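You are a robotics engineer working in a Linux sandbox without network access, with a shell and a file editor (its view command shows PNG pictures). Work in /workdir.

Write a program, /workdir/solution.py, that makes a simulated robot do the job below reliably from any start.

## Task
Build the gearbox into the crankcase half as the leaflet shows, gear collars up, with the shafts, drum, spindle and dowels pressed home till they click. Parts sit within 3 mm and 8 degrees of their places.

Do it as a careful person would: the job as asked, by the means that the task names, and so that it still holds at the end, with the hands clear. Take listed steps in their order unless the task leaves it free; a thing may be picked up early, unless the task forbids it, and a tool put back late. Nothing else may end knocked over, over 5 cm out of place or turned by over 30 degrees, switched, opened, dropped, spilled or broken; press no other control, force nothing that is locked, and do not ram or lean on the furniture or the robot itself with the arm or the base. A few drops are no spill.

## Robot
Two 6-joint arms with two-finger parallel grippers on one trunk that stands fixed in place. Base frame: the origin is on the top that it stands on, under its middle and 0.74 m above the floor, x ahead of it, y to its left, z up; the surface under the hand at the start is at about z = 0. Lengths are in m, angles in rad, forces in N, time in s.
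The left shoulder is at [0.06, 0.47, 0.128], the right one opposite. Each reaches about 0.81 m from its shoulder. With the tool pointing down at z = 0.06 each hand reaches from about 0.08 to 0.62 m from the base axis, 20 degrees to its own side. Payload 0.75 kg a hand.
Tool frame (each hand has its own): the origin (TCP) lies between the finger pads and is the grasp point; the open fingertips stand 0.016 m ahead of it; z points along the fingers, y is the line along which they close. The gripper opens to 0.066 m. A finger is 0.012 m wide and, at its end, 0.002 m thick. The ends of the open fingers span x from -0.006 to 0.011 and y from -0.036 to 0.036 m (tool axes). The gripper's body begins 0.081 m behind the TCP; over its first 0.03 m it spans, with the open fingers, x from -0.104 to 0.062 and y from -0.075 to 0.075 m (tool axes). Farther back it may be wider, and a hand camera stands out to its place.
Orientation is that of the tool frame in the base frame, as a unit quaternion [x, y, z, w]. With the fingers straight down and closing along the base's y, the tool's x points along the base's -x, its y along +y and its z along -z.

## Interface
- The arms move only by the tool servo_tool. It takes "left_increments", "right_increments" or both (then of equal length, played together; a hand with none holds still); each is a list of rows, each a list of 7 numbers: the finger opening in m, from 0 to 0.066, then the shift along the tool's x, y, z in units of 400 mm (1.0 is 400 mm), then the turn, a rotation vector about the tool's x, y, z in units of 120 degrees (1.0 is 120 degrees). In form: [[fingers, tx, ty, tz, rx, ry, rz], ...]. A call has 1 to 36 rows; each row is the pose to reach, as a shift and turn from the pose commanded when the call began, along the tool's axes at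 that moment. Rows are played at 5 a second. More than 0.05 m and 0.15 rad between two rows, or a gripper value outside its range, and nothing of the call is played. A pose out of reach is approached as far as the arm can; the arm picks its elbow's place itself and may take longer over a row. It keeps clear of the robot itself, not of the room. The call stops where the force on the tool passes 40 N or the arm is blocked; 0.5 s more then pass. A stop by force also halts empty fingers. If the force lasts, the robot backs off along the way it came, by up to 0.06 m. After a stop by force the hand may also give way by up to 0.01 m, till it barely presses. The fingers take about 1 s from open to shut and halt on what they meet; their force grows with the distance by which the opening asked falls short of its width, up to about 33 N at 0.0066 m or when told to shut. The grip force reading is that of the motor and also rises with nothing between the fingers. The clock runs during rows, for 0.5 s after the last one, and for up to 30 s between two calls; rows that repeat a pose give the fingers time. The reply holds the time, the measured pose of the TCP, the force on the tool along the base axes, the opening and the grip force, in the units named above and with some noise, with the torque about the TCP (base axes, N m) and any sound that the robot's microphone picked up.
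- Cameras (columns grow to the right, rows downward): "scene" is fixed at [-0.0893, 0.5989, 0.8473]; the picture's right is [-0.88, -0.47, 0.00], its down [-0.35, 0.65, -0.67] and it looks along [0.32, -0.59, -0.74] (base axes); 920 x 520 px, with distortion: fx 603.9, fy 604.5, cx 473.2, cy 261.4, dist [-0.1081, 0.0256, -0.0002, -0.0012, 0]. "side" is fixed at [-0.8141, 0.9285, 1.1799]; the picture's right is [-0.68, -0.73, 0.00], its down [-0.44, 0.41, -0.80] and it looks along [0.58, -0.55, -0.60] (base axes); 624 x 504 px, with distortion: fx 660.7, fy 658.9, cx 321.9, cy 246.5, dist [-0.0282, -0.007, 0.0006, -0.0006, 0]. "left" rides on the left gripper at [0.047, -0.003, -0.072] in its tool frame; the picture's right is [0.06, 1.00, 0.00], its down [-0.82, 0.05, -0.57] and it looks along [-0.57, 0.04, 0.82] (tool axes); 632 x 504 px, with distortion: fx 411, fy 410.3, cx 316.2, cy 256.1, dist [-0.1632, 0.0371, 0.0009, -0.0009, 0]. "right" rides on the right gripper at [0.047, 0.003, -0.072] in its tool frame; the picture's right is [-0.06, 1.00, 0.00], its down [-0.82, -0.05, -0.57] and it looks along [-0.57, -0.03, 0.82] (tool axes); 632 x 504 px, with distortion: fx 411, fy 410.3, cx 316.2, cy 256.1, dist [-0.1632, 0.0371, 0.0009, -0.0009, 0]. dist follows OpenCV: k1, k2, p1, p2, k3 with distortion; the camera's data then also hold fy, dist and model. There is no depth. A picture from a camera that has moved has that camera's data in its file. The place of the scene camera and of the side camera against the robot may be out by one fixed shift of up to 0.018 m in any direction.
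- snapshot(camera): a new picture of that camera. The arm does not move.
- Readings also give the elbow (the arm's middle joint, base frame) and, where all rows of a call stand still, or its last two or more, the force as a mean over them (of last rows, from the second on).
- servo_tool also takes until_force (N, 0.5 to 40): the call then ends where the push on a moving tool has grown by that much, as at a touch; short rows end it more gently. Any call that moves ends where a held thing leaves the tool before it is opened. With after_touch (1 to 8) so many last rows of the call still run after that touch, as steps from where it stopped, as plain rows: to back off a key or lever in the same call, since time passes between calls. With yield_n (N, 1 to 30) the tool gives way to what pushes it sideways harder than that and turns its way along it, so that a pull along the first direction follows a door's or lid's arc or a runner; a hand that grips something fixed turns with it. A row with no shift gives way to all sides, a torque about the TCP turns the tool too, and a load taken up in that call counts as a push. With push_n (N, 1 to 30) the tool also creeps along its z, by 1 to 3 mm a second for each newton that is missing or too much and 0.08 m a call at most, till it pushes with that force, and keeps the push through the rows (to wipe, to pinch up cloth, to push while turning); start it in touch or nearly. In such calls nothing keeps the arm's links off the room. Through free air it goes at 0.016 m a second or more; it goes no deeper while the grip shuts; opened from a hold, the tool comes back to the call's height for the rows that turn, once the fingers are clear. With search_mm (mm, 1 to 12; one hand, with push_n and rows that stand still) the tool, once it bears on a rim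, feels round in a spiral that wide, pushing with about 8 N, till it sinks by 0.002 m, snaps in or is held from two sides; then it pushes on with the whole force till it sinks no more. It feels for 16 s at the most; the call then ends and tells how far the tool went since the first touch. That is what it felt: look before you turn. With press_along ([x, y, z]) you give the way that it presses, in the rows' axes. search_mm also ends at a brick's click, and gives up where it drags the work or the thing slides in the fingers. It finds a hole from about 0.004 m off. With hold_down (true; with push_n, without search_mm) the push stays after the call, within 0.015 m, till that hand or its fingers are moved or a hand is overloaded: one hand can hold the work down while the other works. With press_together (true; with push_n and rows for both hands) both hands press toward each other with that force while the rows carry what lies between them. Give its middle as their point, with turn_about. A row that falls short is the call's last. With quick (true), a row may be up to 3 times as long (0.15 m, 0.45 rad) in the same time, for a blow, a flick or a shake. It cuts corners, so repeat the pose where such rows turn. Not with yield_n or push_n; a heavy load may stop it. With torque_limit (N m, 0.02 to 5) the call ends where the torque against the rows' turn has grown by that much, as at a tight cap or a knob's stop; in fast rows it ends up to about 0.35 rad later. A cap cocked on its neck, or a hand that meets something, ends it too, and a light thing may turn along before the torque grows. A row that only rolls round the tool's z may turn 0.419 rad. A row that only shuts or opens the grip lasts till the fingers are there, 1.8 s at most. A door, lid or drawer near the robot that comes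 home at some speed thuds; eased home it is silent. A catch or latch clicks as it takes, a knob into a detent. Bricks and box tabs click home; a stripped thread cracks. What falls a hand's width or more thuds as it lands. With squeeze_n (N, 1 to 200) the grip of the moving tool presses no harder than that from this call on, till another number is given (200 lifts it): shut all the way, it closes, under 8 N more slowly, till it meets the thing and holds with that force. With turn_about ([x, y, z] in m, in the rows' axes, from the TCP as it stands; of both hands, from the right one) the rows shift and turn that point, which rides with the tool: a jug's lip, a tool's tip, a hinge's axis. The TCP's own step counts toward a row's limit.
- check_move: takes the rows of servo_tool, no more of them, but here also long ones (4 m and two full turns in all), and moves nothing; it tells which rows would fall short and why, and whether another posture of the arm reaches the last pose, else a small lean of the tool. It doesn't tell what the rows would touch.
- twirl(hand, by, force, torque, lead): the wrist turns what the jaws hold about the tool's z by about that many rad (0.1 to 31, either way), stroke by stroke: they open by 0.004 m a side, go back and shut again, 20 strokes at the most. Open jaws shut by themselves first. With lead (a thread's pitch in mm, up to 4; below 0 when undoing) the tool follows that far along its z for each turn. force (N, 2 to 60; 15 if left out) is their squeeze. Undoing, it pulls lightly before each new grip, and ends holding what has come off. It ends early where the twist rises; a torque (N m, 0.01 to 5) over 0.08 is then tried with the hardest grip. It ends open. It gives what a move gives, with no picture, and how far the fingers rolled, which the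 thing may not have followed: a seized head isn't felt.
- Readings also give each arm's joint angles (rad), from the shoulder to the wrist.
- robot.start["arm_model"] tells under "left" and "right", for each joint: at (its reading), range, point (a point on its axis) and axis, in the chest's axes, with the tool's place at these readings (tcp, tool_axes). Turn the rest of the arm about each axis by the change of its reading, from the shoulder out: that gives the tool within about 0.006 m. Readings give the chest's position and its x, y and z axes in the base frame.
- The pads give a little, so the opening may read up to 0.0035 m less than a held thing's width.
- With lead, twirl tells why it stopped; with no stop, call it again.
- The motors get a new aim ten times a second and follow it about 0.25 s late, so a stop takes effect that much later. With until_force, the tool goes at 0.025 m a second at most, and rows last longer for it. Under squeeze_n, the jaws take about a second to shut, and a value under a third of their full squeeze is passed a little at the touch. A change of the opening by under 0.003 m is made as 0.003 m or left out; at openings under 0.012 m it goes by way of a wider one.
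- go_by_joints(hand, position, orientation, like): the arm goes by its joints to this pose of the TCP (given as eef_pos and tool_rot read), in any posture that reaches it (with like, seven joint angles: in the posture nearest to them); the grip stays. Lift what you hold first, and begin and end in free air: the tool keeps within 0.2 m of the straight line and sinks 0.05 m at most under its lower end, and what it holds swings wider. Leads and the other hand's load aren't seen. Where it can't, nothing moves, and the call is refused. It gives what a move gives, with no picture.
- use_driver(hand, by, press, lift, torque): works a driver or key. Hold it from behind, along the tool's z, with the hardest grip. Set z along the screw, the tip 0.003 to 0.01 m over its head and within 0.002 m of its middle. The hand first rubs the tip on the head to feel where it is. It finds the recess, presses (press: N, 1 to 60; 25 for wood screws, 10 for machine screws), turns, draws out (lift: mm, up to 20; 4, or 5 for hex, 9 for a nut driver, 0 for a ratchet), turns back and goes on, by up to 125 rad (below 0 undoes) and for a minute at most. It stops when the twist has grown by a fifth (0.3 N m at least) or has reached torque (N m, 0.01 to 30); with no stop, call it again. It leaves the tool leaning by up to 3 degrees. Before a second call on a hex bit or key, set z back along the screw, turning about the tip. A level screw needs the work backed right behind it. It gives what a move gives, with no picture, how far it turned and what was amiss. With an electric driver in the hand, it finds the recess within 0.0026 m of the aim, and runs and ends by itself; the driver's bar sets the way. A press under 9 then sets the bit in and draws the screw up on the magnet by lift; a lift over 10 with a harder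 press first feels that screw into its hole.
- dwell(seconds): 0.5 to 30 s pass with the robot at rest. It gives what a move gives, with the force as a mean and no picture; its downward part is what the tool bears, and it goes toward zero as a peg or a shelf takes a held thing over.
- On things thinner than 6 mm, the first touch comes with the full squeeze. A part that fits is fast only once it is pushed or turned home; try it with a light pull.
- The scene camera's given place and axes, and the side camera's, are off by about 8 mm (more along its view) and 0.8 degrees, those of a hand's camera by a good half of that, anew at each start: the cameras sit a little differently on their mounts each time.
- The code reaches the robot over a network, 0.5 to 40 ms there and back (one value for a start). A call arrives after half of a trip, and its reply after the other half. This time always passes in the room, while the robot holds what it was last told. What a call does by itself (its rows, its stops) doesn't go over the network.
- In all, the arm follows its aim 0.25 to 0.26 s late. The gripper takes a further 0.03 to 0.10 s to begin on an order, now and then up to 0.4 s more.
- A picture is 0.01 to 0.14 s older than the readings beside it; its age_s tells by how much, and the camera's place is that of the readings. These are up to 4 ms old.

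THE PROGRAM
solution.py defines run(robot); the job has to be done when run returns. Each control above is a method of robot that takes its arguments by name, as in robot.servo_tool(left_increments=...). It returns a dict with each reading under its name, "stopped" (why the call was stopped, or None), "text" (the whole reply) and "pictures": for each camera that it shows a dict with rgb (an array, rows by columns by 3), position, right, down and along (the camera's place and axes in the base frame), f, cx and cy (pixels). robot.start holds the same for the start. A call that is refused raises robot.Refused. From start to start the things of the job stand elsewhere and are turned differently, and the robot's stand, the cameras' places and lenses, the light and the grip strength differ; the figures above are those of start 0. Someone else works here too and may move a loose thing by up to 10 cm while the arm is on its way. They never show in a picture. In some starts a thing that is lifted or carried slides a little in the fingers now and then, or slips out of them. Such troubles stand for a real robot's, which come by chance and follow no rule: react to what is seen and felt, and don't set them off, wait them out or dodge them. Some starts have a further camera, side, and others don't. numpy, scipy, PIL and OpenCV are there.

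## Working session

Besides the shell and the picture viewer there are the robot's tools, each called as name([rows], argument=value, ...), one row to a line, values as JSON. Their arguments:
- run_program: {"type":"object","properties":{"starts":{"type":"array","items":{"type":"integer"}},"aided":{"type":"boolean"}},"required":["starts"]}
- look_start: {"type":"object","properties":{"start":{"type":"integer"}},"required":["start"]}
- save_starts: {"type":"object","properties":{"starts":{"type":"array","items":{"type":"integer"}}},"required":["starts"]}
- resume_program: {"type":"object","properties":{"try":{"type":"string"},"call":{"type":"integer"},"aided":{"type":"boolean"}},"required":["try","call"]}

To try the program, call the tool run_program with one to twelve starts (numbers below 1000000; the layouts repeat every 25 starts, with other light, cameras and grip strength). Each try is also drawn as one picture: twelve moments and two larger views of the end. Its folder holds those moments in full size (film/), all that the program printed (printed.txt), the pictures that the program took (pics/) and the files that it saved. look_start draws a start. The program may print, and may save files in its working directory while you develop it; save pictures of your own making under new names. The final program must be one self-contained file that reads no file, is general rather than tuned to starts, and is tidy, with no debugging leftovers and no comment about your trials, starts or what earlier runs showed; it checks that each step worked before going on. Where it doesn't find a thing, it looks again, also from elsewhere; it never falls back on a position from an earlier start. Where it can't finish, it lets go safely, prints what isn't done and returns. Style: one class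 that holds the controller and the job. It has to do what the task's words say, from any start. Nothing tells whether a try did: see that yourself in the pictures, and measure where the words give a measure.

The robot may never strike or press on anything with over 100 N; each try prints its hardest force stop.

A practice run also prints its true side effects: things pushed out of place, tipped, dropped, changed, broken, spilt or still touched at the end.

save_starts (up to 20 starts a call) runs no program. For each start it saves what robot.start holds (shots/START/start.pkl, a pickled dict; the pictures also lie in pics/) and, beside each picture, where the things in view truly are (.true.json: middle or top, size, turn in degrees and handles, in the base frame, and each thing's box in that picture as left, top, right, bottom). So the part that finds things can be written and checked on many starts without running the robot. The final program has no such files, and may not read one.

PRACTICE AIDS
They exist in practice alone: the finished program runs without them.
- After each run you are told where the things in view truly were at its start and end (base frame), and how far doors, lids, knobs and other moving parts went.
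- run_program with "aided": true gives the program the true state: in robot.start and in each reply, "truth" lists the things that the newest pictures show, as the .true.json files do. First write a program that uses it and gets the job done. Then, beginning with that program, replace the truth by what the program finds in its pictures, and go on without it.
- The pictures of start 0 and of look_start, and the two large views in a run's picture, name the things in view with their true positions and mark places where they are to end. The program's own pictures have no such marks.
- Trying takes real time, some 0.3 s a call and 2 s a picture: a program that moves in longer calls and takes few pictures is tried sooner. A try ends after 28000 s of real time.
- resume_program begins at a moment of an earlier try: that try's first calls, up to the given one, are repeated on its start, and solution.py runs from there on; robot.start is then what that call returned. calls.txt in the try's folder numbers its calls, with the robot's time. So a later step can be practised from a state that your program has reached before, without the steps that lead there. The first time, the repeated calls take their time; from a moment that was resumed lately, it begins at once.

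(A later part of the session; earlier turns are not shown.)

```bash
cd /workdir; sed -n 900,1330p gearbox.py
```

```text
                if np.linalg.norm(miss) < 0.1:
                    break
                aim = shift(*0.8 * miss) @ aim
            joints, way = joints + step, np.sign(step)
            poses.append(aim)
        return self.send(hand, poses, way, **options)

    def lean_on(self, hand, point, force):
        """Presses straight down with a point of the tool, from where it stands; gives the place that it gets to."""
        joints = self.joints(hand)
        tool, points, axes = arm_chain(hand, joints + self.offsets[hand])
        strain = np.cross(axes, carry(tool, point) - points) @ -Z * force / 1000 / JOINT_STIFFNESS
        sag, play = sag_and_play(hand, joints)
        rest = joints - sag + play * (JOINT_PLAY_BY_LOAD > 0) * (force > 0)
        self.send(hand, [arm_chain(hand, rest + share * strain)[0] for share in (0.5, 0.8, 1)], np.zeros(6),
                  hold=4 * (force > 0), touching=True)
        return carry(self.tool(hand), point)

    def lower(self, hand, point, bottom, force):
        """Lowers a point of the tool toward a height, leaning on it where it is held up; gives the height reached."""
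        height = carry(self.tool(hand), point)[2]
        while height > bottom + 1:
            before, step = height, min(height - bottom, 8)
            self.glide(hand, shift(z=-step) @ self.tool(hand), 3, touching=True)
            height = carry(self.tool(hand), point)[2]
            if height > max(before - step / 2, bottom + 1):
                height = self.lean_on(hand, point, force)[2]
            if height > before - 1:
                break
        return height

    def follow(self, hand, corners, speed=30.0, **options):
        """Moves through the joint angles given, easing in and out; gives the reason for a stop."""
        corners = np.array([self.joints(hand), *corners])
        dense = np.concatenate([np.linspace(a, b, 6, endpoint=False) for a, b in zip(corners, corners[1:])] + [corners[-1:]])
        poses = [arm_chain(hand, joints)[0] for joints in dense]
        twists = np.array([twist_of(inverse(a) @ b) for a, b in zip(poses, poses[1:])])
        cost = np.maximum(np.linalg.norm(twists[:, :3], axis=1) / speed, np.linalg.norm(twists[:, 3:], axis=1) / 0.11)
        progress = np.r_[0, np.cumsum(cost + 1e-9)]
        count = int(np.ceil(progress[-1] + 2 * min(progress[-1], 1.0)))
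        pace = np.minimum(np.minimum(np.arange(1, count + 1), np.arange(count, 0, -1)), 3)
        marks = np.cumsum(pace) / pace.sum() * progress[-1]
        path = np.array([np.interp(marks, progress, angles) for angles in dense.T]).T
        for piece in np.array_split(path, -(-count // 31)):
            stopped = self.play(hand, piece, **options)
            if stopped:
                return stopped
        return None

    def straight(self, hand, pose, start=None):
        """Joint angles along the straight line to a pose."""
        start = self.tool(hand) if start is None else start
        twist = twist_of(inverse(start) @ pose)
        count = int(max(np.linalg.norm(twist[:3]) / 20, np.linalg.norm(twist[3:]) / 0.15)) + 1
        return [self.joints_for(hand, start @ motion(twist * (k + 1) / count)) for k in range(count)]

    def close_in(self, hand, point, place, tolerance=0.55, leeway=2.5):
        """Brings a point of the tool down on a place in ever shorter steps; tells whether nothing hindered that."""
        for _ in range(8):
            miss = carry(self.tool(hand), point) - place
            if np.hypot(miss[0], miss[1]) < tolerance and abs(miss[2]) < leeway:
                break
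            if self.slide(hand, point, place + Z * max(0.0, 0.5 * miss[2] - 0.5), 5) or self.fell_short():
                return False
        return True

    def touch_down(self, hand, point, place):
        """Sets a point of the tool down on a place; gives where it came down."""
        self.close_in(hand, point, place + Z * 3.5, 0.7, 2.0)
        for _ in range(3):
            play = sag_and_play(hand, self.joints(hand))[1]
            self.lead[hand] = np.clip(self.lead[hand], -play, play)
            if self.slide(hand, point, place - Z, 1.2, touching=True) or carry(self.tool(hand), point)[2] < place[2] + 1:
                break
        return carry(self.tool(hand), point)

    def set_fingers(self, hand, opening):
        rows = 2 + int(abs(opening - self.width(hand)) / 13)
        self.opening[hand] = opening
        self.reading = self.robot.servo_tool(**{hand + "_increments": [[opening / 1000, 0, 0, 0, 0, 0, 0]] * rows})

    # ------------------------------------------------------------ calibration

    def viewpoint(self, hand, target, distance, attitude, above=0.25):
        """The tool pose from which the target shows `above` the picture's middle, clear of the fingers."""
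        camera = attitude @ self.mount[hand]
        line = unit(camera[:3, 2] - above * camera[:3, 1])
        return shift(*(np.asarray(target) - distance * line - camera[:3, 3])) @ attitude

    def sight_case(self, view):
        rough = find_seals(view)
        fitted = None if rough is None else fit_case(view, rough)
        if fitted is not None:
            covariance = fitted[1] + np.diag([0.1, 0.1, 0.1, 4e-4, 4e-4, 4e-4]) ** 2
            self.sightings.append(Record(hand=view.hand, joints=view.joints, seen=inverse(view.camera) @ fitted[0],
                                         weight=np.linalg.cholesky(np.linalg.inv(covariance)).T))
        return fitted is not None

    def calibrate(self):
        """Looks at the case from several sides with each hand, then solves for the arms' errors."""
        target, views = np.array([350.0, -55.0, 40.0]), []
        for hand in ("right", "left"):
            self.park(OTHER[hand])
            for roll, lean, distance in ((0, 15, 270), (-50, 15, 230), (-100, 25, 220), (0, 35, 250),
                                         (50, 15, 230), (100, 25, 220), (170, 25, 230), (0, 5, 200)):
                bearing = np.arctan2(*(target - SHOULDER[hand])[1::-1])
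                attitude = turn(Z * bearing) @ turn(-Y * lean * DEG) @ pointing_down(roll * DEG)
                pose = within_reach(hand, self.viewpoint(hand, target, distance, attitude))
                self.follow(hand, [self.joints_for(hand, pose)])
                views.append(self.look(hand))
                if self.sight_case(views[-1]) and len(self.sightings) == 1:
                    target = carry(views[-1].camera @ self.sightings[0].seen, [10, -10, 40])
        self.solve_calibration()
        for view in views:
            view.tool = self.true_tool(view.hand, view.joints)
            view.camera = view.tool @ self.mount[view.hand]
        return views

    def solve_calibration(self):
        """Finds the joint offsets, the camera mounts and the case's pose that explain all sightings."""
        spread = np.r_[np.full(6, 0.03), np.full(3, 4.0), np.full(3, 0.005)]
        spread = np.r_[spread, spread, 100.0, 100.0, 0.3, 0.3]

        def unpack(values):
            values = values * spread
            arms = {hand: (values[k:k + 6], CAMERA_MOUNT[hand] @ motion(values[k + 6:k + 12]))
                    for hand, k in zip(SIDE, (0, 12))}
            return arms, shift(350 + values[24], values[25], values[26]) @ turn(Z * values[27])

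        def misfit(values):
            arms, case = unpack(values)
            errors = [s.weight @ twist_of(inverse(self.true_tool(s.hand, s.joints, arms[s.hand][0])
                                                  @ arms[s.hand][1] @ s.seen) @ case) for s in self.sightings]
            return np.concatenate([*errors, values])

        fit = least_squares(misfit, least_squares(misfit, np.zeros(28), max_nfev=6).x, loss="soft_l1", f_scale=2, max_nfev=15)
        arms, self.case = unpack(fit.x)
        for hand, (offsets, mount) in arms.items():
            self.offsets[hand], self.mount[hand] = offsets, mount
        return fit

    # ------------------------------------------------------------ planning

    def gaps(self, points, leave_out=None):
        """The distance from the points to the table and to each thing near them."""
        gaps = [points[:, 2].min()]
        low, high = points.min(0), points.max(0)
        for thing in (*self.fixtures, *self.racks.values(), *self.clutter, *self.parts):
            if thing is leave_out or thing is self.held or thing.pose is None:
                continue
            solids = np.asarray(thing.solids)
            centres = carry(thing.pose, np.c_[solids[:, :2], solids[:, 6:].mean(1)])
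            extents = np.linalg.norm(np.c_[solids[:, 3:5] + solids[:, 5:6], (solids[:, 7] - solids[:, 6]) / 2], axis=1)
            near = np.linalg.norm(np.clip(centres, low, high) - centres, axis=1) < extents + 20
            if near.any():
                close = (abs(points - centres[near].mean(0)) < np.ptp(centres[near], axis=0) + extents[near].max() + 20).all(1)
                if close.any():
                    gaps.append(distances(solids[near], carry(inverse(thing.pose), points[close])).min())
        return np.array(gaps)

    def stance_cost(self, hand, pose, openings, rise, part=None):
        """How awkward it is to bring the hand straight down to a pose from `rise` above; inf if it can't."""
        joints, raised = self.joints_for(hand, pose), self.joints_for(hand, shift(z=rise) @ pose)
        margin = min(joint_margin(joints), joint_margin(raised))
        if margin < 0.04 or abs(joints - raised).max() > 1.0:
            return np.inf
        points = carry(pose, hand_skin(*openings))
        floor = points[-len(HAND_BODY):, 2].min()
        if floor < 2 or points[:, 2].min() < 0.5:
            return np.inf
        gaps = np.r_[floor, self.gaps(points, part)[1:]]
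        if gaps.min() < 0.4:
            return np.inf
        stretch, fold, lean = 0.9 / (joints[2] - 0.2), max(0.0, joints[2] - 2.5), np.arccos(min(1.0, -pose[2, 2]))
        crowding = max(0.0, (KEEP_OUT[:, 3] - np.linalg.norm(points[::4, None] - KEEP_OUT[:, :3], axis=-1)).max())
        return (((4.3 / gaps) ** 2).sum() + 0.15 / margin + stretch ** 3 + 40 * fold + 0.8 * crowding
                + 1.5 * lean ** 2 + 0.1 * joints[3] ** 2)

    def picks(self, part, pose, tight=False):
        """The holds on a part at a pose that the arms can reach.

        Tight ones come down off its middle or askew, and leave it to the closing fingers to line it up.
        """
        shape, origin, axis, skews, rolls = part.model, pose[:3, 3], pose[:3, 2], (0,), (0,)
        headings, leans = np.arange(0, 360, 10) * DEG, np.arange(-50, 51, 10) * DEG
        if abs(axis[2]) < 0.7:
            lengthwise, leans = np.arctan2(axis[1], axis[0]) + np.array([0, np.pi]), np.arange(-70, 71, 10 if tight else 5) * DEG
            spans = {"drum": [(52, -5, 9, 30, lengthwise), (40, -4, 9, 30, lengthwise), (40, 7.5, 15, 56, lengthwise + np.pi / 2)],
                     "dowel": [(21, -3.7, 3.7, 10, lengthwise), (12, -3.7, 3.7, 24, lengthwise + np.pi / 2)],
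                     "strainer": [(27, -1.9, 2.5, 36, lengthwise)], "shaft": [(shape.height - 22, -5, 5, 15, lengthwise)]}
            skews = (0, -14, 14, -28, 28) if tight else skews
            rolls = (0, -13, 13, -26, 26) if shape.kind == "drum" or tight and shape.radius else rolls
        else:
            square = np.arctan2(pose[1, 0], pose[0, 0]) + np.array([0, np.pi])
            leans = leans[leans > 15 * DEG] if shape.kind == "shaft" else leans
            raised = origin[2] > np.median(self.ground[cells_near(origin, 13)]) + 2.5
            spans = {"gear": [(5, -3.5, 5, 2 * shape.radius, headings)], "fork": [(11, -5.5, 5, 16, headings)],
                     "washer": [(1, -3.5, 3.5, 26, headings) if raised else (1, -0.4, 1, 26, headings)],
                     "shaft": [(shape.height - 44, -9, 9, 15, headings)], "drum": [(58, -8, 8, 30, headings)],
                     "dowel": [(20, -5, 4, 10, headings)], "strainer": [(29, -5, 5, 5, square), (29, -5, 5, 36, square + np.pi / 2)]}
        picks = []
        for along, low, high, width, headings in spans[shape.kind]:
            x, y, z = centre = origin + along * axis
            lowest = max(z + low, np.median(self.ground[cells_near(centre, width / 2)]) + 0.7)
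            for heading, lean in product(headings, leans):
                grip = inverse(pose) @ pinch_pose(x, y, lowest, max(z + high, lowest + 1), pointing_down(heading, lean))
                offsets = [3.5 * turn(Z * (heading + k * np.pi / 2))[:3, 0] for k in range(4 * tight)]
                for skew, roll, offset in product(skews, rolls, [np.zeros(3), *offsets]):
                    held = shift(*centre) @ turn(Z * skew * DEG) @ shift(*-centre) @ pose @ turn(Z * roll * DEG)
                    stance, risk = shift(*offset) @ held @ grip, abs(skew) / 4 + 2 * offset.any()
                    picks += [Record(hand=hand, pose=held, grip=grip, stance=stance, risk=risk, width=width,
                                     opening=min(66, width + 12 + abs(skew) / 3), sink=1.5 * (low > -2))
                              for hand in SIDE if joint_margin(self.joints_for(hand, stance)) > 0.04]
        return picks

    def pick_cost(self, part, pick):
        mishaps = sum(hand == pick.hand and np.linalg.norm(twist_of(inverse(pose) @ pick.stance) * [1, 1, 1, 70, 70, 70]) < 30
                      for hand, pose in self.mishaps)
        return (self.stance_cost(pick.hand, pick.stance, (pick.width, pick.opening), 40, part) + pick.risk
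                + 20 * pick.stance[2, 1] ** 2 + 12 * mishaps)

    def holds(self, part, pose, tight=False):
        """The holds on a part at a pose, which may be either way round if its two ends look alike."""
        alike = part.model.kind == "dowel" and not part.ends_known or part.model.kind == "strainer" and pose[2, 2] < 0.7
        return [pick for way in [pose, end_for_end(part.model, pose)][:1 + alike] for pick in self.picks(part, way, tight)]

    def view_cost(self, part, camera, pose):
        """How poorly a camera sees a part's foot and a fork's prongs: too flat, end-on, at the picture's edge or hidden."""
        steepness, (_, down, ahead) = unit(carry(inverse(pose), camera[:3, 3]))[2], carry(inverse(camera), pose[:3, 3])
        hidden = self.gaps(np.linspace(pose[:3, 3], camera[:3, 3], 12)[2:], part).min() < 2
        prongs = carry(inverse(camera) @ pose, np.c_[FORK_PROFILE[0], np.zeros(len(FORK_PROFILE[0]))])
        rows, columns = prongs[:, 1] / prongs[:, 2], prongs[:, 0] / prongs[:, 2]
        shown = np.mean((rows > -0.6) & (rows < 0.3 * abs(columns) - 0.2)) if part.model.kind == "fork" else 1.0
        return (12 * max(0.0, 0.5 - shown) + 25 * max(0.0, 0.6 - steepness) + 150 * max(0.0, steepness - 0.95) * (part.model.kind == "drum")
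                + 50 * max(0.0, np.arctan2(-down, ahead) - 0.47) + 6 * hidden)

    def release_cost(self, part, pick, goal, pose):
        """How awkward it is to bring a part that is held like this to a pose."""
        tool = pose @ pick.grip
        key = pick.hand, *np.round(tool[:3].ravel() * np.tile([20, 20, 20, 0.5], 3)).astype(int)
        if key not in goal.known:
            openings = pick.width, min(66, pick.width + 7)
            goal.known[key] = self.stance_cost(pick.hand, tool, openings, goal.above - pose[2, 3], part)
        if goal.entry is None or goal.known[key] == np.inf:
            return goal.known[key]
        hovering = shift(z=goal.entry + 15 - pose[2, 3]) @ pose
        return goal.known[key] + self.view_cost(part, hovering @ pick.grip @ self.mount[pick.hand], hovering)

    def best_release(self, part, pick, goal):
        """The cheapest pose in which to let go of a part that is held like this, after its cost."""
        best = np.inf, None
        for drop in goal.drops:
            penalty = 0.5 * (drop - goal.drops[0])
            for spin in np.arange(goal.spins * (best[0] > penalty + 2)) * 2 * np.pi / goal.spins:
                pose = shift(z=drop) @ goal.pose @ turn(Z * spin)
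                best = min(best, (self.release_cost(part, pick, goal, pose) + penalty, pose), key=lambda option: option[0])
        return best

    def plan(self, part, picks, goal):
        """The cheapest of these holds by which to take a part and bring it straight down to its goal."""
        best = Record(cost=np.inf)
        for pick in picks:
            key = pick.hand, *np.round(pick.grip[:3].ravel(), 2)
            if key not in goal.known:
                goal.known[key] = self.best_release(part, pick, goal)[0]
            pick.cost, pick.goal = goal.known[key], goal
            if pick.cost < best.cost:
                pick.cost += self.pick_cost(part, pick)
                best = min(best, pick, key=lambda option: option.cost)
        return best

    def free_places(self, near):
        """Places on the bench with room round them that both hands reach, the nearest first."""
        things = [*self.fixtures, *self.racks.values(), *(part for part in self.parts if part.pose is not None and part.pose is not near)]
        room = cv2.distanceTransform(np.uint8(WORK_AREA & (relief(things + self.clutter) == 0)), cv2.DIST_L2, 3)[::20, ::20] * CELL
        places = GRID[::20, ::20]
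        cost = np.linalg.norm(places - near[:3, 3], axis=-1) / 4 + np.linalg.norm(places - [220, 0, 0], axis=-1) / 2 - 2 * np.minimum(room, 90)
        return places[room > 45][np.argsort(cost[room > 45])]

    def plan_relay(self, part, picks, goal):
        """The cheapest way to lay a part down elsewhere so that it can be taken to its goal from there."""
        best, rest = Record(cost=np.inf), np.eye(4) if part.model.kind == "strainer" else levelled(part.model, part.pose)
        picks = [(self.pick_cost(part, pick), pick) for pick in picks if (rest @ pick.grip)[2, 2] < -0.6]
        picks = sorted((option for option in picks if option[0] < np.inf), key=lambda option: option[0])[:10]
        for place in self.free_places(part.pose)[:30:2] if picks else ():
            for angle in np.arange(0, 360, 20) * DEG:
                stop = Record(pose=shift(*place) @ turn(Z * angle) @ rest, drops=(0.5,), spins=1, entry=None, above=50, known={})
                cost, pick = min(((cost + self.best_release(part, pick, stop)[0], pick) for cost, pick in picks), key=lambda option: option[0])
                if cost < best.cost - 3:
                    cost += self.plan(part, self.holds(part, stop.pose), goal).cost
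                if cost < best.cost - 3:
                    best = Record(**{**vars(pick), "cost": cost, "goal": stop})
            if best.cost < picks[0][0] + 11:
                break
        return best

    def plan_turn_over(self, part, goal):
        """The cheapest way to draw a dowel that is in head first, and lay it so that it can go in the other way round."""
        shape, best = part.model, Record(cost=np.inf)
        hole, swap = Record(**{**vars(goal), "drops": (1, 3, 5), "known": {}}), end_for_end(shape, np.eye(4))
        for place in self.free_places(part.pose)[:30:2]:
            for angle in np.arange(0, 360, 30) * DEG:
                rest = shift(*place) @ turn(Z * angle) @ resting_poses(shape)[0]
                out = self.plan(part, self.holds(part, rest @ swap), hole)
                cost = out.cost + (self.plan(part, self.holds(part, rest), goal).cost if out.cost < best.cost else 0)
                if cost < best.cost:
                    raised = self.best_release(part, out, hole)[1]
                    pose, stance = shift(z=hole.pose[2, 3] - raised[2, 3]) @ raised @ swap, raised @ out.grip
                    best = Record(**{**vars(out), "cost": cost, "pose": pose, "stance": stance, "grip": inverse(pose) @ stance,
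                                     "goal": Record(pose=rest, entry=None)})
            if best.cost < 26:
                break
        return best

    def plan_stage(self, part):
        stage = part.stage
        goal = Record(pose=self.case @ stage.seat, drops=stage.drops, spins={"fork": 1, "strainer": 2}.get(part.model.kind, 36),
                      entry=stage.entry, above=max(stage.entry + 8, 112), known={})
        if part.pose[2, 2] < -0.7:
            return self.plan_turn_over(part, goal)
        picks = self.holds(part, part.pose)
        if not any(self.pick_cost(part, pick) < 22 for pick in picks):
            picks = self.holds(part, part.pose, tight=True)
        direct = self.plan(part, picks, goal)
        if direct.cost > 15 and part.pose[2, 3] < 30 and (part.pose[2, 2] < 0.7 or part.model.kind in ("gear", "fork")):
            relay = self.plan_relay(part, picks, goal)
            if relay.cost + 8 < direct.cost:
                return relay
        return direct

    def lifted(self, hand, joints, height):
        """Joint angles near these with the tool at a height: straight above if the arm can, else swung up by one joint."""
        pose, hinge = self.true_tool(hand, joints), 2 if joints[2] > 1.3 else 1
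        above = self.joints_for(hand, within_reach(hand, shift(z=height - pose[2, 3]) @ pose))
        if joint_margin(above) > 0 and abs(above - joints).max() < 0.8:
            return above
        for _ in range(3):
            pose, points, axes = arm_chain(hand, joints + self.offsets[hand])
            lever = max(150.0, np.cross(pose[:3, 3] - points[hinge], axes[hinge])[2])
            joints = joints - np.eye(6)[hinge] * max(0.0, height - pose[2, 3]) / lever
        return joints

    def route(self, hand, goal, extra_height):
        """Joint angles up from where the hand is, across at the lowest safe height, and down to the goal."""
        start, points, routes = self.tool(hand), hand_skin(self.width(hand))[::2], []
        if self.held is not None and self.held.hand == hand:
            points = np.r_[points, carry(inverse(self.held.grip), self.held.model.skin)]
        lowest = max(start[2, 3], goal[2, 3]) + extra_height
        for height in np.arange(lowest, max(345, lowest + 1), 20):
            up, down = [self.joints(hand)], [self.joints_for(hand, goal)]
            for path, end in ((up, start), (down, goal)):
                for z in np.arange(height, end[2, 3] + 0.5, -20)[::-1]:
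                    path.append(self.lifted(hand, path[-1], z))
            count = int(abs((down[-1] - up[-1]) * [40, 25, 20, 8, 12, 8]).max()) + 2
            across = [self.lifted(hand, joints, height) for joints in np.linspace(up[-1], down[-1], count)]
            room = min(self.gaps(carry(self.true_tool(hand, joints), points)).min() for joints in across)
            routes.append((min(room, 14), -height, up[1:] + across[1:-1] + down[::-1]))
            if room >= 14:
                break
        return max(routes, key=lambda route: route[:2])[2]

    def travel(self, hand, goal):
        """Moves to a pose, and by a higher way if it is stopped; tells whether it got there."""
        return any(not self.follow(hand, self.route(hand, goal, extra), speed) for extra, speed in ((0, 30), (60, 12)))

    def park(self, hand):
        self.travel(hand, shift(280, -400 * SIDE[hand], 250) @ pointing_down(15 * DEG * SIDE[hand]))

    def glide(self, hand, pose, speed=8.0, **options):
        return self.follow(hand, self.straight(hand, pose), speed, **options)

    def make_way(self, hand):
        """Parks the other hand, unless it is parked."""
        if np.linalg.norm(self.tool(OTHER[hand])[:3, 3] - [280, 400 * SIDE[hand], 250]) > 25:
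            self.park(OTHER[hand])

    # ------------------------------------------------------------ searching

    def look_at(self, place, distance=310, slant=0):
        """A picture of a place, from as near to this slant from overhead as a hand gets with ease."""
        options = []
        for hand in SIDE:
            now = self.joints(hand)
            for heading in np.arange(0, 360, 30) * DEG:
                for lean in np.array([-45, -32, -20, -8, 5, 18]):
                    pose = self.viewpoint(hand, place, distance, pointing_down(heading, lean * DEG))
                    cost = ((lean + 20 - slant) / 11.5) ** 2 + 0.4 * abs(self.joints_for(hand, pose) - now).sum()
                    options.append((cost + 0.01 * place[1] * SIDE[hand], hand, pose))
        best = np.inf, None, None
        for cost, hand, pose in sorted(options, key=lambda option: option[0]):
            if cost < best[0]:
                best = min(best, (cost + self.stance_cost(hand, pose, (66,), 0), hand, pose), key=lambda option: option[0])
        if best[1] is None:
            return None
        _, hand, pose = best
        self.make_way(hand)
        self.opening[hand] = 66
        self.travel(hand, pose)
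        return self.look(hand)

    def on_plate(self, points, margin=0.0):
        local = carry(inverse(self.case), points)[..., :2]
        return ((local > PLATE[0] - margin) & (local < PLATE[2] + margin)).all(-1)

    def in_case(self, shape, pose):
        return distances(CASE[1:], carry(inverse(self.case) @ pose, shape.middle) * [1, 1, 0] + Z * 10) < 2

    def find_surroundings(self, shares):
        """Adds the case, the leaflet behind it and the walls at the bench's end to the fixtures."""
        bench = carry(inverse(self.case), GRID[shares[BENCH] > 0.6])
        back, right = np.percentile(bench[:, 0], 99.9), np.percentile(bench[:, 1], 0.1)
        self.fixtures += [Record(pose=self.case, solids=CASE),
                          Record(pose=self.case, solids=[block((back + 50, -900), (back + 50, 900), 100, 0, 900),
                                                         block((-900, right - 50), (900, right - 50), 100, 0, 900)])]
        ahead = carry(inverse(self.case), GRID)[..., 0] > PLATE[2, 0]
        sheet = carry(inverse(self.case), max(patches(ahead & (shares[BENCH] < 0.2) & shares[BENCH:].any(0), 60), key=len))
        front = np.median([sheet[abs(sheet[:, 1] - y) < CELL, 0].min() for y in np.percentile(sheet[:, 1], np.arange(5, 96, 5))])
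        sides = np.sort(sheet[abs(sheet[:, 0] - front - 25) < 15, 1])[[0, -1]]
        self.fixtures.append(Record(pose=self.case @ shift(front - 3, sides.mean()) @ turn(Y * 25 * DEG),
                                    solids=[block((0, 0), (250, 0), np.ptp(sides) + 8, 0, 320)]))

    def slot_fits(self, views, rack, pose):
        """For each slot of a rack at this pose: its part's name, how surely the part is in it, and the part's pose."""
        for name, slot in rack.slots:
            shape, place = MODELS[name], pose @ slot
            best = best_views(views, carry(place, shape.middle), 35)
            place, found = fit_part(best, shape, place, freedoms(place, pose, (1.5, 1.5, 0), (0, 0, 0)))
            fit = max(match_silhouette(view, shape, place, 1)[0] for view in best) if shape.colour == STEEL else 0.4
            yield name, (0.5 + found + fit) * (found > 0.28 and fit > 0.05), place

    def find_racks(self, views):
```

```bash
cd /workdir; sed -n 1330,1820p gearbox.py
```

```text
    def find_racks(self, views):
        """Finds the wooden racks that these views show whole; what was noted on a rack that has moved is given up."""
        shares = chart(views, RACK_TOP - 1)
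        wood = cv2.morphologyEx(np.uint8((shares[BROWN] > 0.3) & (shares[BENCH] < 0.35)), cv2.MORPH_CLOSE, np.ones((7, 7)))
        cut_off = widened(~shares[BENCH:].any(0), 6)
        for patch, (index, rack) in product(patches(wood, 22), enumerate(RACKS)):
            centre, angle, length, width = bounding_box(patch)
            if abs(length - rack.length) < 14 and abs(width - rack.width) < 12 and cut_off[cells_of(patch)].sum() < 12:
                board = [block((-rack.length / 2, 0), (rack.length / 2, 0), rack.width, 0, RACK_TOP)]
                shape = model("rack", BROWN, board, [rectangle(rack.length, rack.width, 0, RACK_TOP)])
                pose, before = shift(*centre) @ turn(Z * angle), self.racks.get(index)
                pose, _ = fit_part(best_views(views, centre, length / 2, 3), shape, pose, freedoms(pose, pose, (2, 2, 0), (0, 0, 1.5)))
                pose = max(pose, pose @ turn(Z * np.pi), key=lambda way: way[:3, 0] @ before.pose[:3, 0] if before
                           else sum(score for _, score, _ in self.slot_fits(views, rack, way)))
                if before and np.linalg.norm(twist_of(inverse(pose) @ before.pose) * [1, 1, 1, 80, 80, 80]) > 10:
                    self.finds = [find for find in self.finds if not relief([before])[cells_of(find.centre)]]
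                self.racks[index] = Record(pose=pose, solids=board + rack.ribs)
        self.ground = relief([Record(pose=self.case, solids=CASE[:1]), *self.racks.values()])

    def resting_freedom(self, shape, pose, reach):
        """How a resting part may differ from its pose; on uneven ground it may also be tilted."""
        points = carry(pose, shape.skin)
        under = np.array([self.ground[cells_of(points + 3 * way)] for way in (X, Y, -X, -Y)])
        propped = np.ptp(under) > 3 and (pose[2, 2] < 0.995 or shape.kind in ("gear", "fork"))
        return freedoms(pose, shift(*carry(pose, shape.middle)), (reach, reach, 3 * propped), (5 * propped, 5 * propped, 5))

    def identify(self, views, spot, names):
        """What may lie near a spot: for the likeliest of the parts named, a score and a pose."""
        views = best_views(views, spot, 36, 3)
        floor, guesses, readings = shift(*spot[:2], np.median(self.ground[cells_near(spot, 8)])), [], {}
        colours = tints_at(views[0], floor[:3, 3] + GRID[:16, :16] - GRID[8, 8])
        for name in names:
            shape = MODELS[name]
            if np.mean(colours == shape.colour) > 0.08:
                guesses.append((*max((match_silhouette(views[0], shape, floor @ pose, 45 if shape.kind == "shaft" else 20) for pose in resting_poses(shape)),
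                                     key=lambda match: match[0]), name))
        for fit, guess, name in sorted(guesses, key=lambda guess: -guess[0])[:3]:
            shape = MODELS[name]
            for pose in look_alikes(shape, guess) if fit > 0.25 else ():
                for reach in (10, 4):
                    centre = shift(*carry(pose, shape.middle) * [1, 1, 0])
                    fit, pose = match_silhouette(views[0], shape, settled(shape, centre @ levelled(shape, pose), self.ground), reach)
                open_views = [view for view in views if match_silhouette(view, shape, pose, 8)[0] > 0.75 * fit] or views
                pose, found = fit_part(open_views, shape, pose, self.resting_freedom(shape, pose, max(1.5, shape.height / 20)))
                score = found + np.mean([match_silhouette(view, shape, pose, 1)[0] for view in open_views])
                if shape.kind == "gear":
                    score += 0.7 * teeth_fit(open_views, shape, pose) - 0.55 if shape.colour == STEEL else 0.3
                if score > readings.get(name, (0,))[0] and (found > 0.25 or fit > 0.5) and not self.in_case(shape, pose):
                    readings[name] = score, drum_by_grooves(open_views, pose) if shape.kind == "drum" else pose
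        return readings

    def note(self, readings):
        """Keeps what may lie at a place, unless it is doubtful or something surer is noted there."""
        for name, centre in self.mistakes:
            if name in readings and np.linalg.norm(carry(readings[name][1], MODELS[name].middle) - centre) < 12:
                readings[name] = readings[name][0] - 0.45, readings[name][1]
        readings = {name: reading for name, reading in readings.items() if reading[0] > self.least_score}
        if not readings:
            return None
        name, (score, pose) = max(readings.items(), key=lambda item: item[1][0])
        find = Record(readings=readings, score=score, centre=carry(pose, MODELS[name].middle),
                      reach=min(np.ptp(MODELS[name].skin, axis=0)[:2].max(), 30))
        rivals = [other for other in self.finds if np.linalg.norm(other.centre - find.centre) < (other.reach + find.reach) / 2.3]
        if all(other.score < score for other in rivals):
            self.finds = [other for other in self.finds if not any(other is rival for rival in rivals)] + [find]
        return find

    def remember(self, part, pose):
        """Notes where a part is known to be."""
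        self.finds = [find for find in self.finds if find is not part.find]
        self.filled = self.filled & ~cells_near(carry(pose, part.model.middle), 20)
        part.find, part.built = self.note({part.name: (9.0, pose)}), False
        self.share_out()

    def share_out(self):
        """Gives each part that isn't built in the find that suits it best, or none.

        A part that has been in the fingers can't be a thing that has lain on the bench all along.
        """
        parts = [part for part in self.parts if not part.built and part is not self.held]
        untouched = self.filled & ~widened(relief([*self.fixtures, *self.racks.values()]) > 0, 22)
        scores = np.array([[(find.readings.get(part.name, (0,))[0] + 0.001 * (find is part.find))
                            * (part.hand is None or not untouched[cells_of(find.centre)]) for find in self.finds]
                           + [0.01] * len(parts) for part in parts])
        for part, column in zip(parts, linear_sum_assignment(scores, maximize=True)[1] if parts else ()):
            part.find = self.finds[column] if column < len(self.finds) else None
            part.pose = part.find.readings[part.name][1] if part.find else None
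        known = widened(relief([part for part in self.parts if part.pose is not None]) > 0, 22)
        strange = cv2.blur(np.float32(untouched & ~known), (8, 8))[::8, ::8] > 0.4
        self.clutter = [Record(pose=np.eye(4), solids=[disc(11, 0, 40, x, y) for x, y, _ in GRID[::8, ::8][strange]])] * bool(strange.any())

    def take_stock(self, views):
        """Notes the parts that these views show in the racks or lying loose; gives the spots where something lies."""
        for index, rack in self.racks.items():
            for name, score, pose in self.slot_fits(views, RACKS[index], rack.pose):
                self.note({name: (score, pose)})
        shares, on_rack = chart(views, 3.5 + self.ground), widened(self.ground > PLATE_TOP + 4, 5)
        seen = shares[BENCH:].any(0)
        clear, bare = ~widened(~seen, 14), shares[BENCH] + shares[RED] * self.on_plate(GRID, 3) + shares[BROWN] * on_rack
        self.filled, self.unchecked = self.filled & (bare < 0.5), self.unchecked & ~clear
        self.finds = [find for find in self.finds if find.centre[2] > 20 or bare[cells_near(find.centre, 12)].mean() < 0.9]
        self.share_out()
        fixed = widened(relief([*self.fixtures[:1], Record(pose=self.case, solids=CASE[1:]), *self.fixtures[2:]]) > 0, 5)
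        density = cv2.GaussianBlur(np.float32((1 - bare) * (seen & ~fixed)), (0, 0), 3)
        peaks = (density == cv2.dilate(density, np.ones((11, 11)))) & (density > 0.27) & clear & WORK_AREA
        loose = [part for part in self.parts if not part.built and (part.pose is None or part.pose[2, 2] < 0.7 or part.pose[2, 3] < 3)]
        spots = []
        for spot in GRID[peaks][np.argsort(-density[peaks])]:
            names = {part.name for part in loose if part.fallen or not on_rack[cells_of(spot)]}
            if names and all(np.linalg.norm(spot - other) > 16 for other in spots):
                spots.append(spot)
                self.note(self.identify(views, spot, sorted(names)))
        self.share_out()
        return spots

    def survey(self, views):
        """Maps the bench from the views given and from a round of views from above."""
        self.fixtures.append(Record(pose=np.eye(4), solids=[block((100, 0), (700, 0), 900, 0, 115)]))
        self.fixtures.append(Record(pose=self.case @ shift(170, 0) @ turn(Y * 25 * DEG), solids=[block((0, 0), (250, 0), 500, 0, 320)]))
        views = views + [view for view in (self.look_at((x, y, 0)) for x, y in SURVEY) if view]
        del self.fixtures[1:]
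        self.map_bench(views)

    def map_bench(self, views):
        shares = chart(views, 3.5 + PLATE_TOP * self.on_plate(GRID))
        self.find_surroundings(shares)
        self.find_racks(views)
        self.filled, self.unchecked = shares[BENCH:].any(0) & (shares[BENCH] < 0.35) & WORK_AREA, WORK_AREA
        for spot in self.take_stock(views):
            if all(np.linalg.norm((find.centre - spot)[:2]) > 30 for find in self.finds):
                self.unchecked = self.unchecked | cells_near(spot, 25)

    def search(self, missing, near):
        """Looks over the unchecked places, those near a point first, and then anew over the whole bench."""
        views = []
        for distance, self.least_score in ((250, 0.85), (290, 0.78), (220, 0.7)):
            while missing():
                self.unchecked = self.unchecked & (relief(self.fixtures[:1] + self.fixtures[2:]) == 0)
                interest = cv2.GaussianBlur(np.float32(self.unchecked), (0, 0), 14)
                interest *= self.unchecked / (1 + (np.linalg.norm(GRID - near, axis=-1) / 200) ** 2)
                if interest.max() < 0.004:
                    break
                place = GRID[np.unravel_index(interest.argmax(), interest.shape)]
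                self.unchecked = self.unchecked & ~cells_near(place, 35)
                view = self.look_at(place, distance)
                if view:
                    views = views[-3:] + [view]
                    self.find_racks(views)
                    self.take_stock([view])
            if not missing():
                return True
            self.unchecked, self.mistakes = WORK_AREA, self.mistakes[-1:]
        return False

    # ------------------------------------------------------------ handling

    def forget(self, part, mistaken=False):
        """Gives up a part's place, so that it is looked for around there."""
        self.finds = [other.find for other in self.parts if other is not part and any(find is other.find for find in self.finds)]
        self.mistakes += [(part.name, carry(part.pose, part.model.middle))] * mistaken
        self.last_seen = carry(part.pose, part.model.middle) * [1, 1, 0]
        part.built = part.ends_known = False
        self.unchecked = self.unchecked | (cells_near(self.last_seen, 130) & WORK_AREA)
        self.share_out()

    def refit_resting(self, view, part, reach):
        """Measures anew where a part rests; gives how far off that was, or inf if it isn't there."""
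        shape, before = part.model, part.pose
        freedom = np.r_[self.resting_freedom(shape, before, reach), freedoms(before, np.eye(4), (0, 0, 1.0), (0, 0, 0))]
        pose, found = fit_part([view], shape, before, freedom)
        if found < 0.25:
            return np.inf
        part.pose = pose
        part.find.readings = {part.name: (2.0, pose)}
        return np.linalg.norm(carry(pose, shape.middle) - carry(before, shape.middle))

    def refit_held(self, view, part):
        """Measures anew how a part sits in the fingers, and looks farther along the pads if it has slid."""
        pads, pivoted = view.tool @ shift(2, 0, 11), twist_of(inverse(part.grip) @ part.first_grip)[4]
        before = pads @ turn(Y * 0.7 * pivoted) @ inverse(pads) @ view.tool @ inverse(part.first_grip)
        roll = [np.r_[0, 0, 0, Z * 3.5 * DEG]] * (part.model.kind == "fork")
        pose, found = fit_part([view], part.model, before, np.array([*freedoms(before, pads, (1.2, 0.4, 1.2), (0.5, 3, 0.5)), *roll]))
        best = found
        slides = np.arange(-40, 17, 8) if part.model.height > 50 else (0,)
        for slide in slides if found < 0.87 * part.clarity else ():
            start = view.tool @ inverse(part.grip) @ shift(z=slide)
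            other, share = fit_part([view], part.model, start, np.array([*freedoms(start, pads, (4.5, 0.1, 4.5), (0.1, 12, 0.1)), *roll]))
            merit = share - 0.04 - 0.02 * np.sqrt(np.linalg.norm(carry(other @ inverse(before), pads[:3, 3]) - pads[:3, 3]))
            if merit > max(best, 0.2):
                best, pose, found, part.first_grip = merit, other, share, inverse(other) @ view.tool
        part.clarity = found
        if found > 0.22:
            part.grip = inverse(pose) @ view.tool
        return found > 0.22

    def drift(self, view, place):
        """How far a place in the case lies, by this picture, from where the calibration has it."""
        assembly = Record(body=[(*solid[:6], 24, solid[7]) for solid in CASE if solid[5] > 0 and 24 < solid[7] != 54], profiles=list(CASE_RINGS), bore=0)
        for part in self.parts:
            if part.built:
                x, y, z = carry(inverse(self.case), part.pose[:3, 3])
                assembly.body += [disc(radius, bottom + z, top + z, x, y) for *_, radius, bottom, top in part.solids if radius]
                assembly.profiles += [(line + (x, y), top + z, top + z) for line, bottom, top in part.model.profiles if bottom == top]
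        hidden = finger_mask(view).astype(np.uint8)
        for points in self.held.model.corners if self.held else ():
            hull = project(view, carry(view.tool @ inverse(self.held.grip), points * [1.15, 1.15, 1]))
            cv2.fillConvexPoly(hidden, cv2.convexHull(hull.astype(np.int32)), 1)
        view = Record(**{**vars(view), "edges": np.where(hidden, 0, edge_field(view)), "hidden": hidden > 0})
        chance = 2.2 / np.sqrt(len(visible_edges(view, assembly, self.case, 1.0)[0]) + 1)
        for reach, enough in ((1.5, 0.27), (4.0, 0.2)):
            pose, found = fit_part([view], assembly, self.case, freedoms(self.case, shift(*place), (reach, reach, 0.7 * reach), (0.25,) * 3))
            if found > enough + chance:
                return carry(pose @ inverse(self.case), place) - place
        return np.zeros(3)

    def pick(self, part, plan):
        """Takes a part and lifts it clear; tells whether it is in the fingers."""
        hand, pads, guided = plan.hand, Z * 10, self.in_case(part.model, part.pose)
        stance, lined_up = inverse(part.pose) @ plan.stance, inverse(part.pose) @ plan.pose
        self.make_way(hand)
        self.opening[hand] = plan.opening if guided else max(plan.opening, 50)
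        self.mishaps.append((hand, plan.stance))
        if not self.travel(hand, shift(z=42) @ plan.stance):
            return False
        view = self.look(hand)
        if guided:
            part.pose = shift(*self.drift(view, part.pose[:3, 3])) @ part.pose
        moved = self.refit_resting(view, part, 1.0 if guided else 3.5)
        if moved < np.inf or guided:
            self.opening[hand] = min(self.opening[hand], plan.opening + 14)
            self.glide(hand, shift(z=17) @ part.pose @ stance)
            moved = self.refit_resting(self.look(hand), part, 1.0 if guided else 1.5)
        self.set_fingers(hand, plan.opening)
        if (moved < 4 or guided) and self.close_in(hand, pads, carry(part.pose @ stance, pads) - Z * plan.sink, 0.7, 1.2):
            self.set_fingers(hand, 0)
        if not -4 < self.width(hand) - plan.width < 2:
            doubtful = moved == np.inf or not (guided or self.fell_short())
            self.set_fingers(hand, plan.opening)
            self.glide(hand, shift(z=40) @ self.tool(hand))
            if doubtful:
                self.forget(part, mistaken=True)
            return False
        self.mishaps.pop()
        self.filled = self.filled & ~widened(relief([part]) > 0, 22)
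        part.pose = part.pose @ lined_up
        x, _, z = carry(inverse(part.pose @ plan.grip) @ self.tool(hand), pads) - pads
        part.grip = part.first_grip = plan.grip @ shift(x, 0, z)
        part.hand, part.width, part.clarity = hand, self.width(hand), 0.7
        self.held, self.finds = part, [find for find in self.finds if find is not part.find]
        self.glide(hand, shift(z=25) @ self.tool(hand), 6)
        self.refit_held(self.look(hand), part)
        return True

    def let_go(self, part, pose):
        """Opens the fingers on a part that is to end at this pose, and draws them off it."""
        hand = part.hand
        self.set_fingers(hand, min(66, part.width + 8))
        part.pose, self.held = pose, None
        self.glide(hand, shift(z=22) @ self.tool(hand))

    def rise(self, hand, height):
        """Raises the fingertips to a height, if they are below it."""
        lowest = carry(self.tool(hand), hand_skin(self.width(hand)))[:, 2].min()
        if lowest < height - 2:
            self.glide(hand, within_reach(hand, shift(z=height - lowest) @ self.tool(hand)), 16)

    def lay_down(self, part, pose):
        """Sets the held part down where it rests at this pose."""
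        hand, middle = part.hand, part.model.middle
        self.travel(hand, shift(z=25) @ pose @ part.grip)
        self.refit_held(self.look(hand), part)
        self.glide(hand, shift(z=14) @ pose @ part.grip, 5)
        point, place = carry(inverse(part.grip), middle), carry(pose, middle)
        self.touch_down(hand, point, place + Z * max(0.0, RACK_TOP - pose[2, 3]) * (part.model.kind == "shaft"))
        self.lower(hand, point, place[2] - 0.5, 3)
        self.lean_on(hand, point, 0)
        self.let_go(part, pose)
        self.rise(hand, pose[2, 3] + part.model.height + 30)
        self.remember(part, pose)

    def feel_in(self, part, foot, mouth):
        """Leans on the held part, harder and harder, until it sinks into an opening; tells whether it did."""
        least, forces = ENTRY[part.model.kind]
        place = carry(self.tool(part.hand), foot)
        for force in forces + forces[-1:] * 3:
            before, place = place, self.lean_on(part.hand, foot, force)
            if np.hypot(*(place - mouth)[:2]) > 7 or self.reading["stopped"]:
                break
            if place[2] < mouth[2] - least:
                return True
            if force == forces[-1] and place[2] > before[2] - 0.4:
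                break
        return False

    def ease_down(self, part, bottom):
        """Lowers a part that has entered to a height; gives how much too high it stays.

        A fork whose prongs land on the collar is lifted, measured anew and lowered at another angle.
        """
        hand, force, fork = part.hand, ENTRY[part.model.kind][1][1], part.model.kind == "fork"
        for angle in (None, 0, 1.3, -1.3, 2.6, -2.6) if fork else (None,):
            if angle is not None:
                self.glide(hand, shift(z=5) @ self.tool(hand), 3)
                self.refit_held(self.look(hand), part)
                pose = self.case @ part.stage.seat @ turn(Z * angle * DEG)
                pose[:3, 3] = (self.tool(hand) @ inverse(part.grip))[:3, 3] + Z
                self.glide(hand, pose @ part.grip, 3)
            foot = inverse(part.grip)[:3, 3]
            height = self.lower(hand, foot, bottom, force)
            height = self.lean_on(hand, foot, force)[2] if fork else height
            self.lean_on(hand, foot, 0)
            if height < bottom + 1.8:
                break
        return max(0.0, height - bottom)

    def hover(self, part, pose):
        """Holds a part at a pose, as the camera confirms it; gives the last picture."""
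        for _ in range(3):
            self.glide(part.hand, pose @ part.grip, 5)
            view = self.look(part.hand)
            seen = self.refit_held(view, part)
            miss = twist_of(inverse(pose) @ view.tool @ inverse(part.grip))
            if seen and np.linalg.norm(miss[:3]) < 5 and np.linalg.norm(miss[3:]) < 2.5 * DEG:
                break
            pose = shift(z=3) @ pose
        return view

    def insert(self, part, goal):
        """Brings the held part over its place and feels it in; gives the pose that it is to end in, or None."""
        hand, release, limit = part.hand, None, 0.0
        for _ in range(12):
            if release is None or self.release_cost(part, part, goal, release) > limit:
                cost, release = self.best_release(part, part, goal)
                if cost > 90:
                    break
                mouth, misses, limit = shift(z=goal.entry - release[2, 3]) @ release, [], cost + 10
                if not self.travel(hand, shift(z=35) @ mouth @ part.grip):
                    break
                self.refit_held(self.look(hand), part)
            view = self.hover(part, shift(z=15) @ mouth)
            foot, place = inverse(part.grip)[:3, 3], mouth[:3, 3] + self.drift(view, mouth[:3, 3])
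            aim = place + likeliest_offset(misses, unit(place - view.camera[:3, 3]))
            misses.append(self.touch_down(hand, foot, aim) - place)
            if self.feel_in(part, foot, place):
                part.drop = self.ease_down(part, place[2] + release[2, 3] - goal.entry) + release[2, 3] - goal.pose[2, 3]
                if part.drop < 5 or part.model.kind not in ("shaft", "drum"):
                    return shift(z=goal.pose[2, 3] - release[2, 3]) @ release
            self.glide(hand, shift(z=place[2] + 22 - self.lean_on(hand, foot, 0)[2]) @ self.tool(hand), 6)
        return None

    def bear_down(self, hand, point):
        """Presses down with a point of the tool, harder and harder, until there is a click; tells whether there was."""
        start, clicked = carry(self.tool(hand), point), False
        for force in (8, 13, 17, 21, 25, 28):
            travel = self.lean_on(hand, point, force) - start
            clicked = "heard: snap" in self.reading["text"]
            if (clicked or self.reading["stopped"] or self.reading[hand + "_wrist_force"][2] > 31
                    or np.hypot(travel[0], travel[1]) > 5 or travel[2] < -10):
                break
        self.lean_on(hand, point, 0)
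        return clicked

    def press_home(self, part):
        """Presses on a part's top with the shut fingertips; tells whether it clicked, and whether it was there at all."""
        top, tip = carry(part.pose, Z * (part.model.height + 2)), np.array([2.5, 0, 16])
        stances = [(hand, shift(*top) @ pointing_down(heading * DEG, lean * DEG) @ shift(*-tip))
                   for lean in (0, 8, -8, 15, -15, 25) for heading in range(0, 360, 15) for hand in SIDE]
        hand, stance = min(stances, key=lambda option: self.stance_cost(*option, (0,), 30, part) + 2 * (option[0] != part.hand))
        self.make_way(hand)
        self.opening[hand], touched, tolerance = 0, False, 0.0
        for _ in range(4):
            self.travel(hand, shift(z=20) @ stance)
            aim = top + self.drift(self.look(hand), top)
            self.touch_down(hand, tip, aim)
            touched = touched or self.lean_on(hand, tip, 7)[2] > aim[2] - 5
            clicked = self.bear_down(hand, tip)
            bore = carry(self.tool(hand), tip) - aim
            self.rise(hand, top[2] + 30)
            if clicked or np.hypot(bore[0], bore[1]) < tolerance and abs(bore[2]) < 4:
                break
            tolerance += 1.5
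        self.rise(hand, 145)
        return clicked, touched

    def find_on_post(self, view, part):
        """Where a picture shows a part, at its place or hung up above it; None if it doesn't."""
        seat, fits, fork = shift(*self.drift(view, part.pose[:3, 3])) @ part.pose, [], part.model.kind == "fork"
        for height in np.arange(0, max(part.drop + 5, 7 * fork), 3):
            pose = shift(z=height) @ seat
            fits.append(fit_part([view], part.model, pose, freedoms(pose, pose, (0.3, 0.3, 0.8), (0.5 + height / 3,) * 2 + (3,))))
            if fits[0][1] > 0.4 and not fork:
                break
        pose, found = max(fits[0], *((pose, found - 0.08) for pose, found in fits), key=lambda fit: fit[1])
        return part.pose @ inverse(seat) @ pose if found > 0.22 else None

    # ------------------------------------------------------------ the job

    def put_back(self, part):
        """Sets the held part down where it came from or, if that was in the case, on a free place."""
        places = [part.pose]
        if self.in_case(part.model, part.pose):
            rest = levelled(part.model, part.pose)
            places = [shift(*place) @ turn(Z * angle * DEG) @ rest for place in self.free_places(part.pose)[:10]
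                      for angle in range(0, 360, 30)]
        self.lay_down(part, min(places, key=lambda pose: self.stance_cost(part.hand, pose @ part.grip, (part.width + 8,), 40, part)))

    def secure(self, part, view, felt_in):
        """Makes sure that a part which has left the fingers at its place is home, or else notes where it is."""
        seat, pressed, seen = part.pose, part.model.kind in PRESSED, view and self.find_on_post(view, part)
        self.rise(part.hand, 145)
        if seen is None and not (felt_in and pressed):
            view = self.look_at(seat[:3, 3], 200, 35 * (part.model.kind == "fork"))
            seen = view and self.find_on_post(view, part)
        if seen is None and felt_in and (pressed or part.drop < 2.5):
            seen = seat
        if seen is not None and pressed:
            part.built, touched = self.press_home(part)
            seen = (end_for_end(part.model, seat) if part.model.kind == "dowel" else seat) if touched else None
        elif seen is not None:
            part.built = seen[2, 3] < seat[2, 3] + 2.5
        if not part.built and seen is None:
            self.forget(part)
        elif not part.built:
            part.ends_known = True
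            self.remember(part, seen)

    def deliver(self, part, goal):
        """Brings the held part to its goal in the case."""
        hand, seat = part.hand, self.insert(part, goal)
        if seat is None:
            self.put_back(part)
            return
        part.built = part.model.kind in ("shaft", "drum") and self.bear_down(hand, inverse(part.grip)[:3, 3])
        self.let_go(part, seat)
        if not part.built:
            self.secure(part, None if part.model.kind == "fork" else self.look(hand), felt_in=True)
        self.rise(hand, 145)

    def recover(self):
        """Sees where a part that has slipped from the fingers is, or where to look for it."""
        part, self.held = self.held, None
        hand, tool, seat = part.hand, self.tool(part.hand), self.case @ part.stage.seat
        part.pose, part.fallen = tool @ inverse(part.grip), True
        self.rise(hand, 145)
        if np.linalg.norm((part.pose - seat)[:2, 3]) < 20:
            part.pose, part.drop = seat, (part.stage.entry - seat[2, 3]) * (part.model.kind not in PRESSED)
            self.secure(part, None, felt_in=False)
        else:
            self.forget(part)

    def build_in(self, part):
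        """Does one stage of the leaflet; tells whether it is done."""
        for _ in range(14):
            if part.built or not self.search(lambda: part.pose is None, self.last_seen):
                break
            plan = self.plan_stage(part)
            try:
                if plan.cost == np.inf:
                    self.forget(part, mistaken=True)
                elif not self.pick(part, plan):
                    continue
                elif plan.goal.entry is None:
                    self.lay_down(part, plan.goal.pose)
                else:
                    self.deliver(part, plan.goal)
            except InterruptedError:
                self.recover()
        return part.built

    def run(self):
        try:
            self.survey(self.calibrate())
            self.search(lambda: any(part.pose is None for part in self.parts), self.case[:3, 3] * [1, 1, 0])
            for part in self.parts:
                if not self.build_in(part):
                    break
        except (self.robot.Refused, ValueError) as trouble:
            print("Stopped:", trouble)
            with suppress(InterruptedError):
                if self.held:
                    self.put_back(self.held)
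            self.held = None
        for hand in SIDE:
            self.park(hand)
        missing = [part.name for part in self.parts if not part.built]
        print("Not built in: " + ", ".join(missing) if missing else "The gearbox is built.")


def run(robot):
    GearboxBuilder(robot).run()
```

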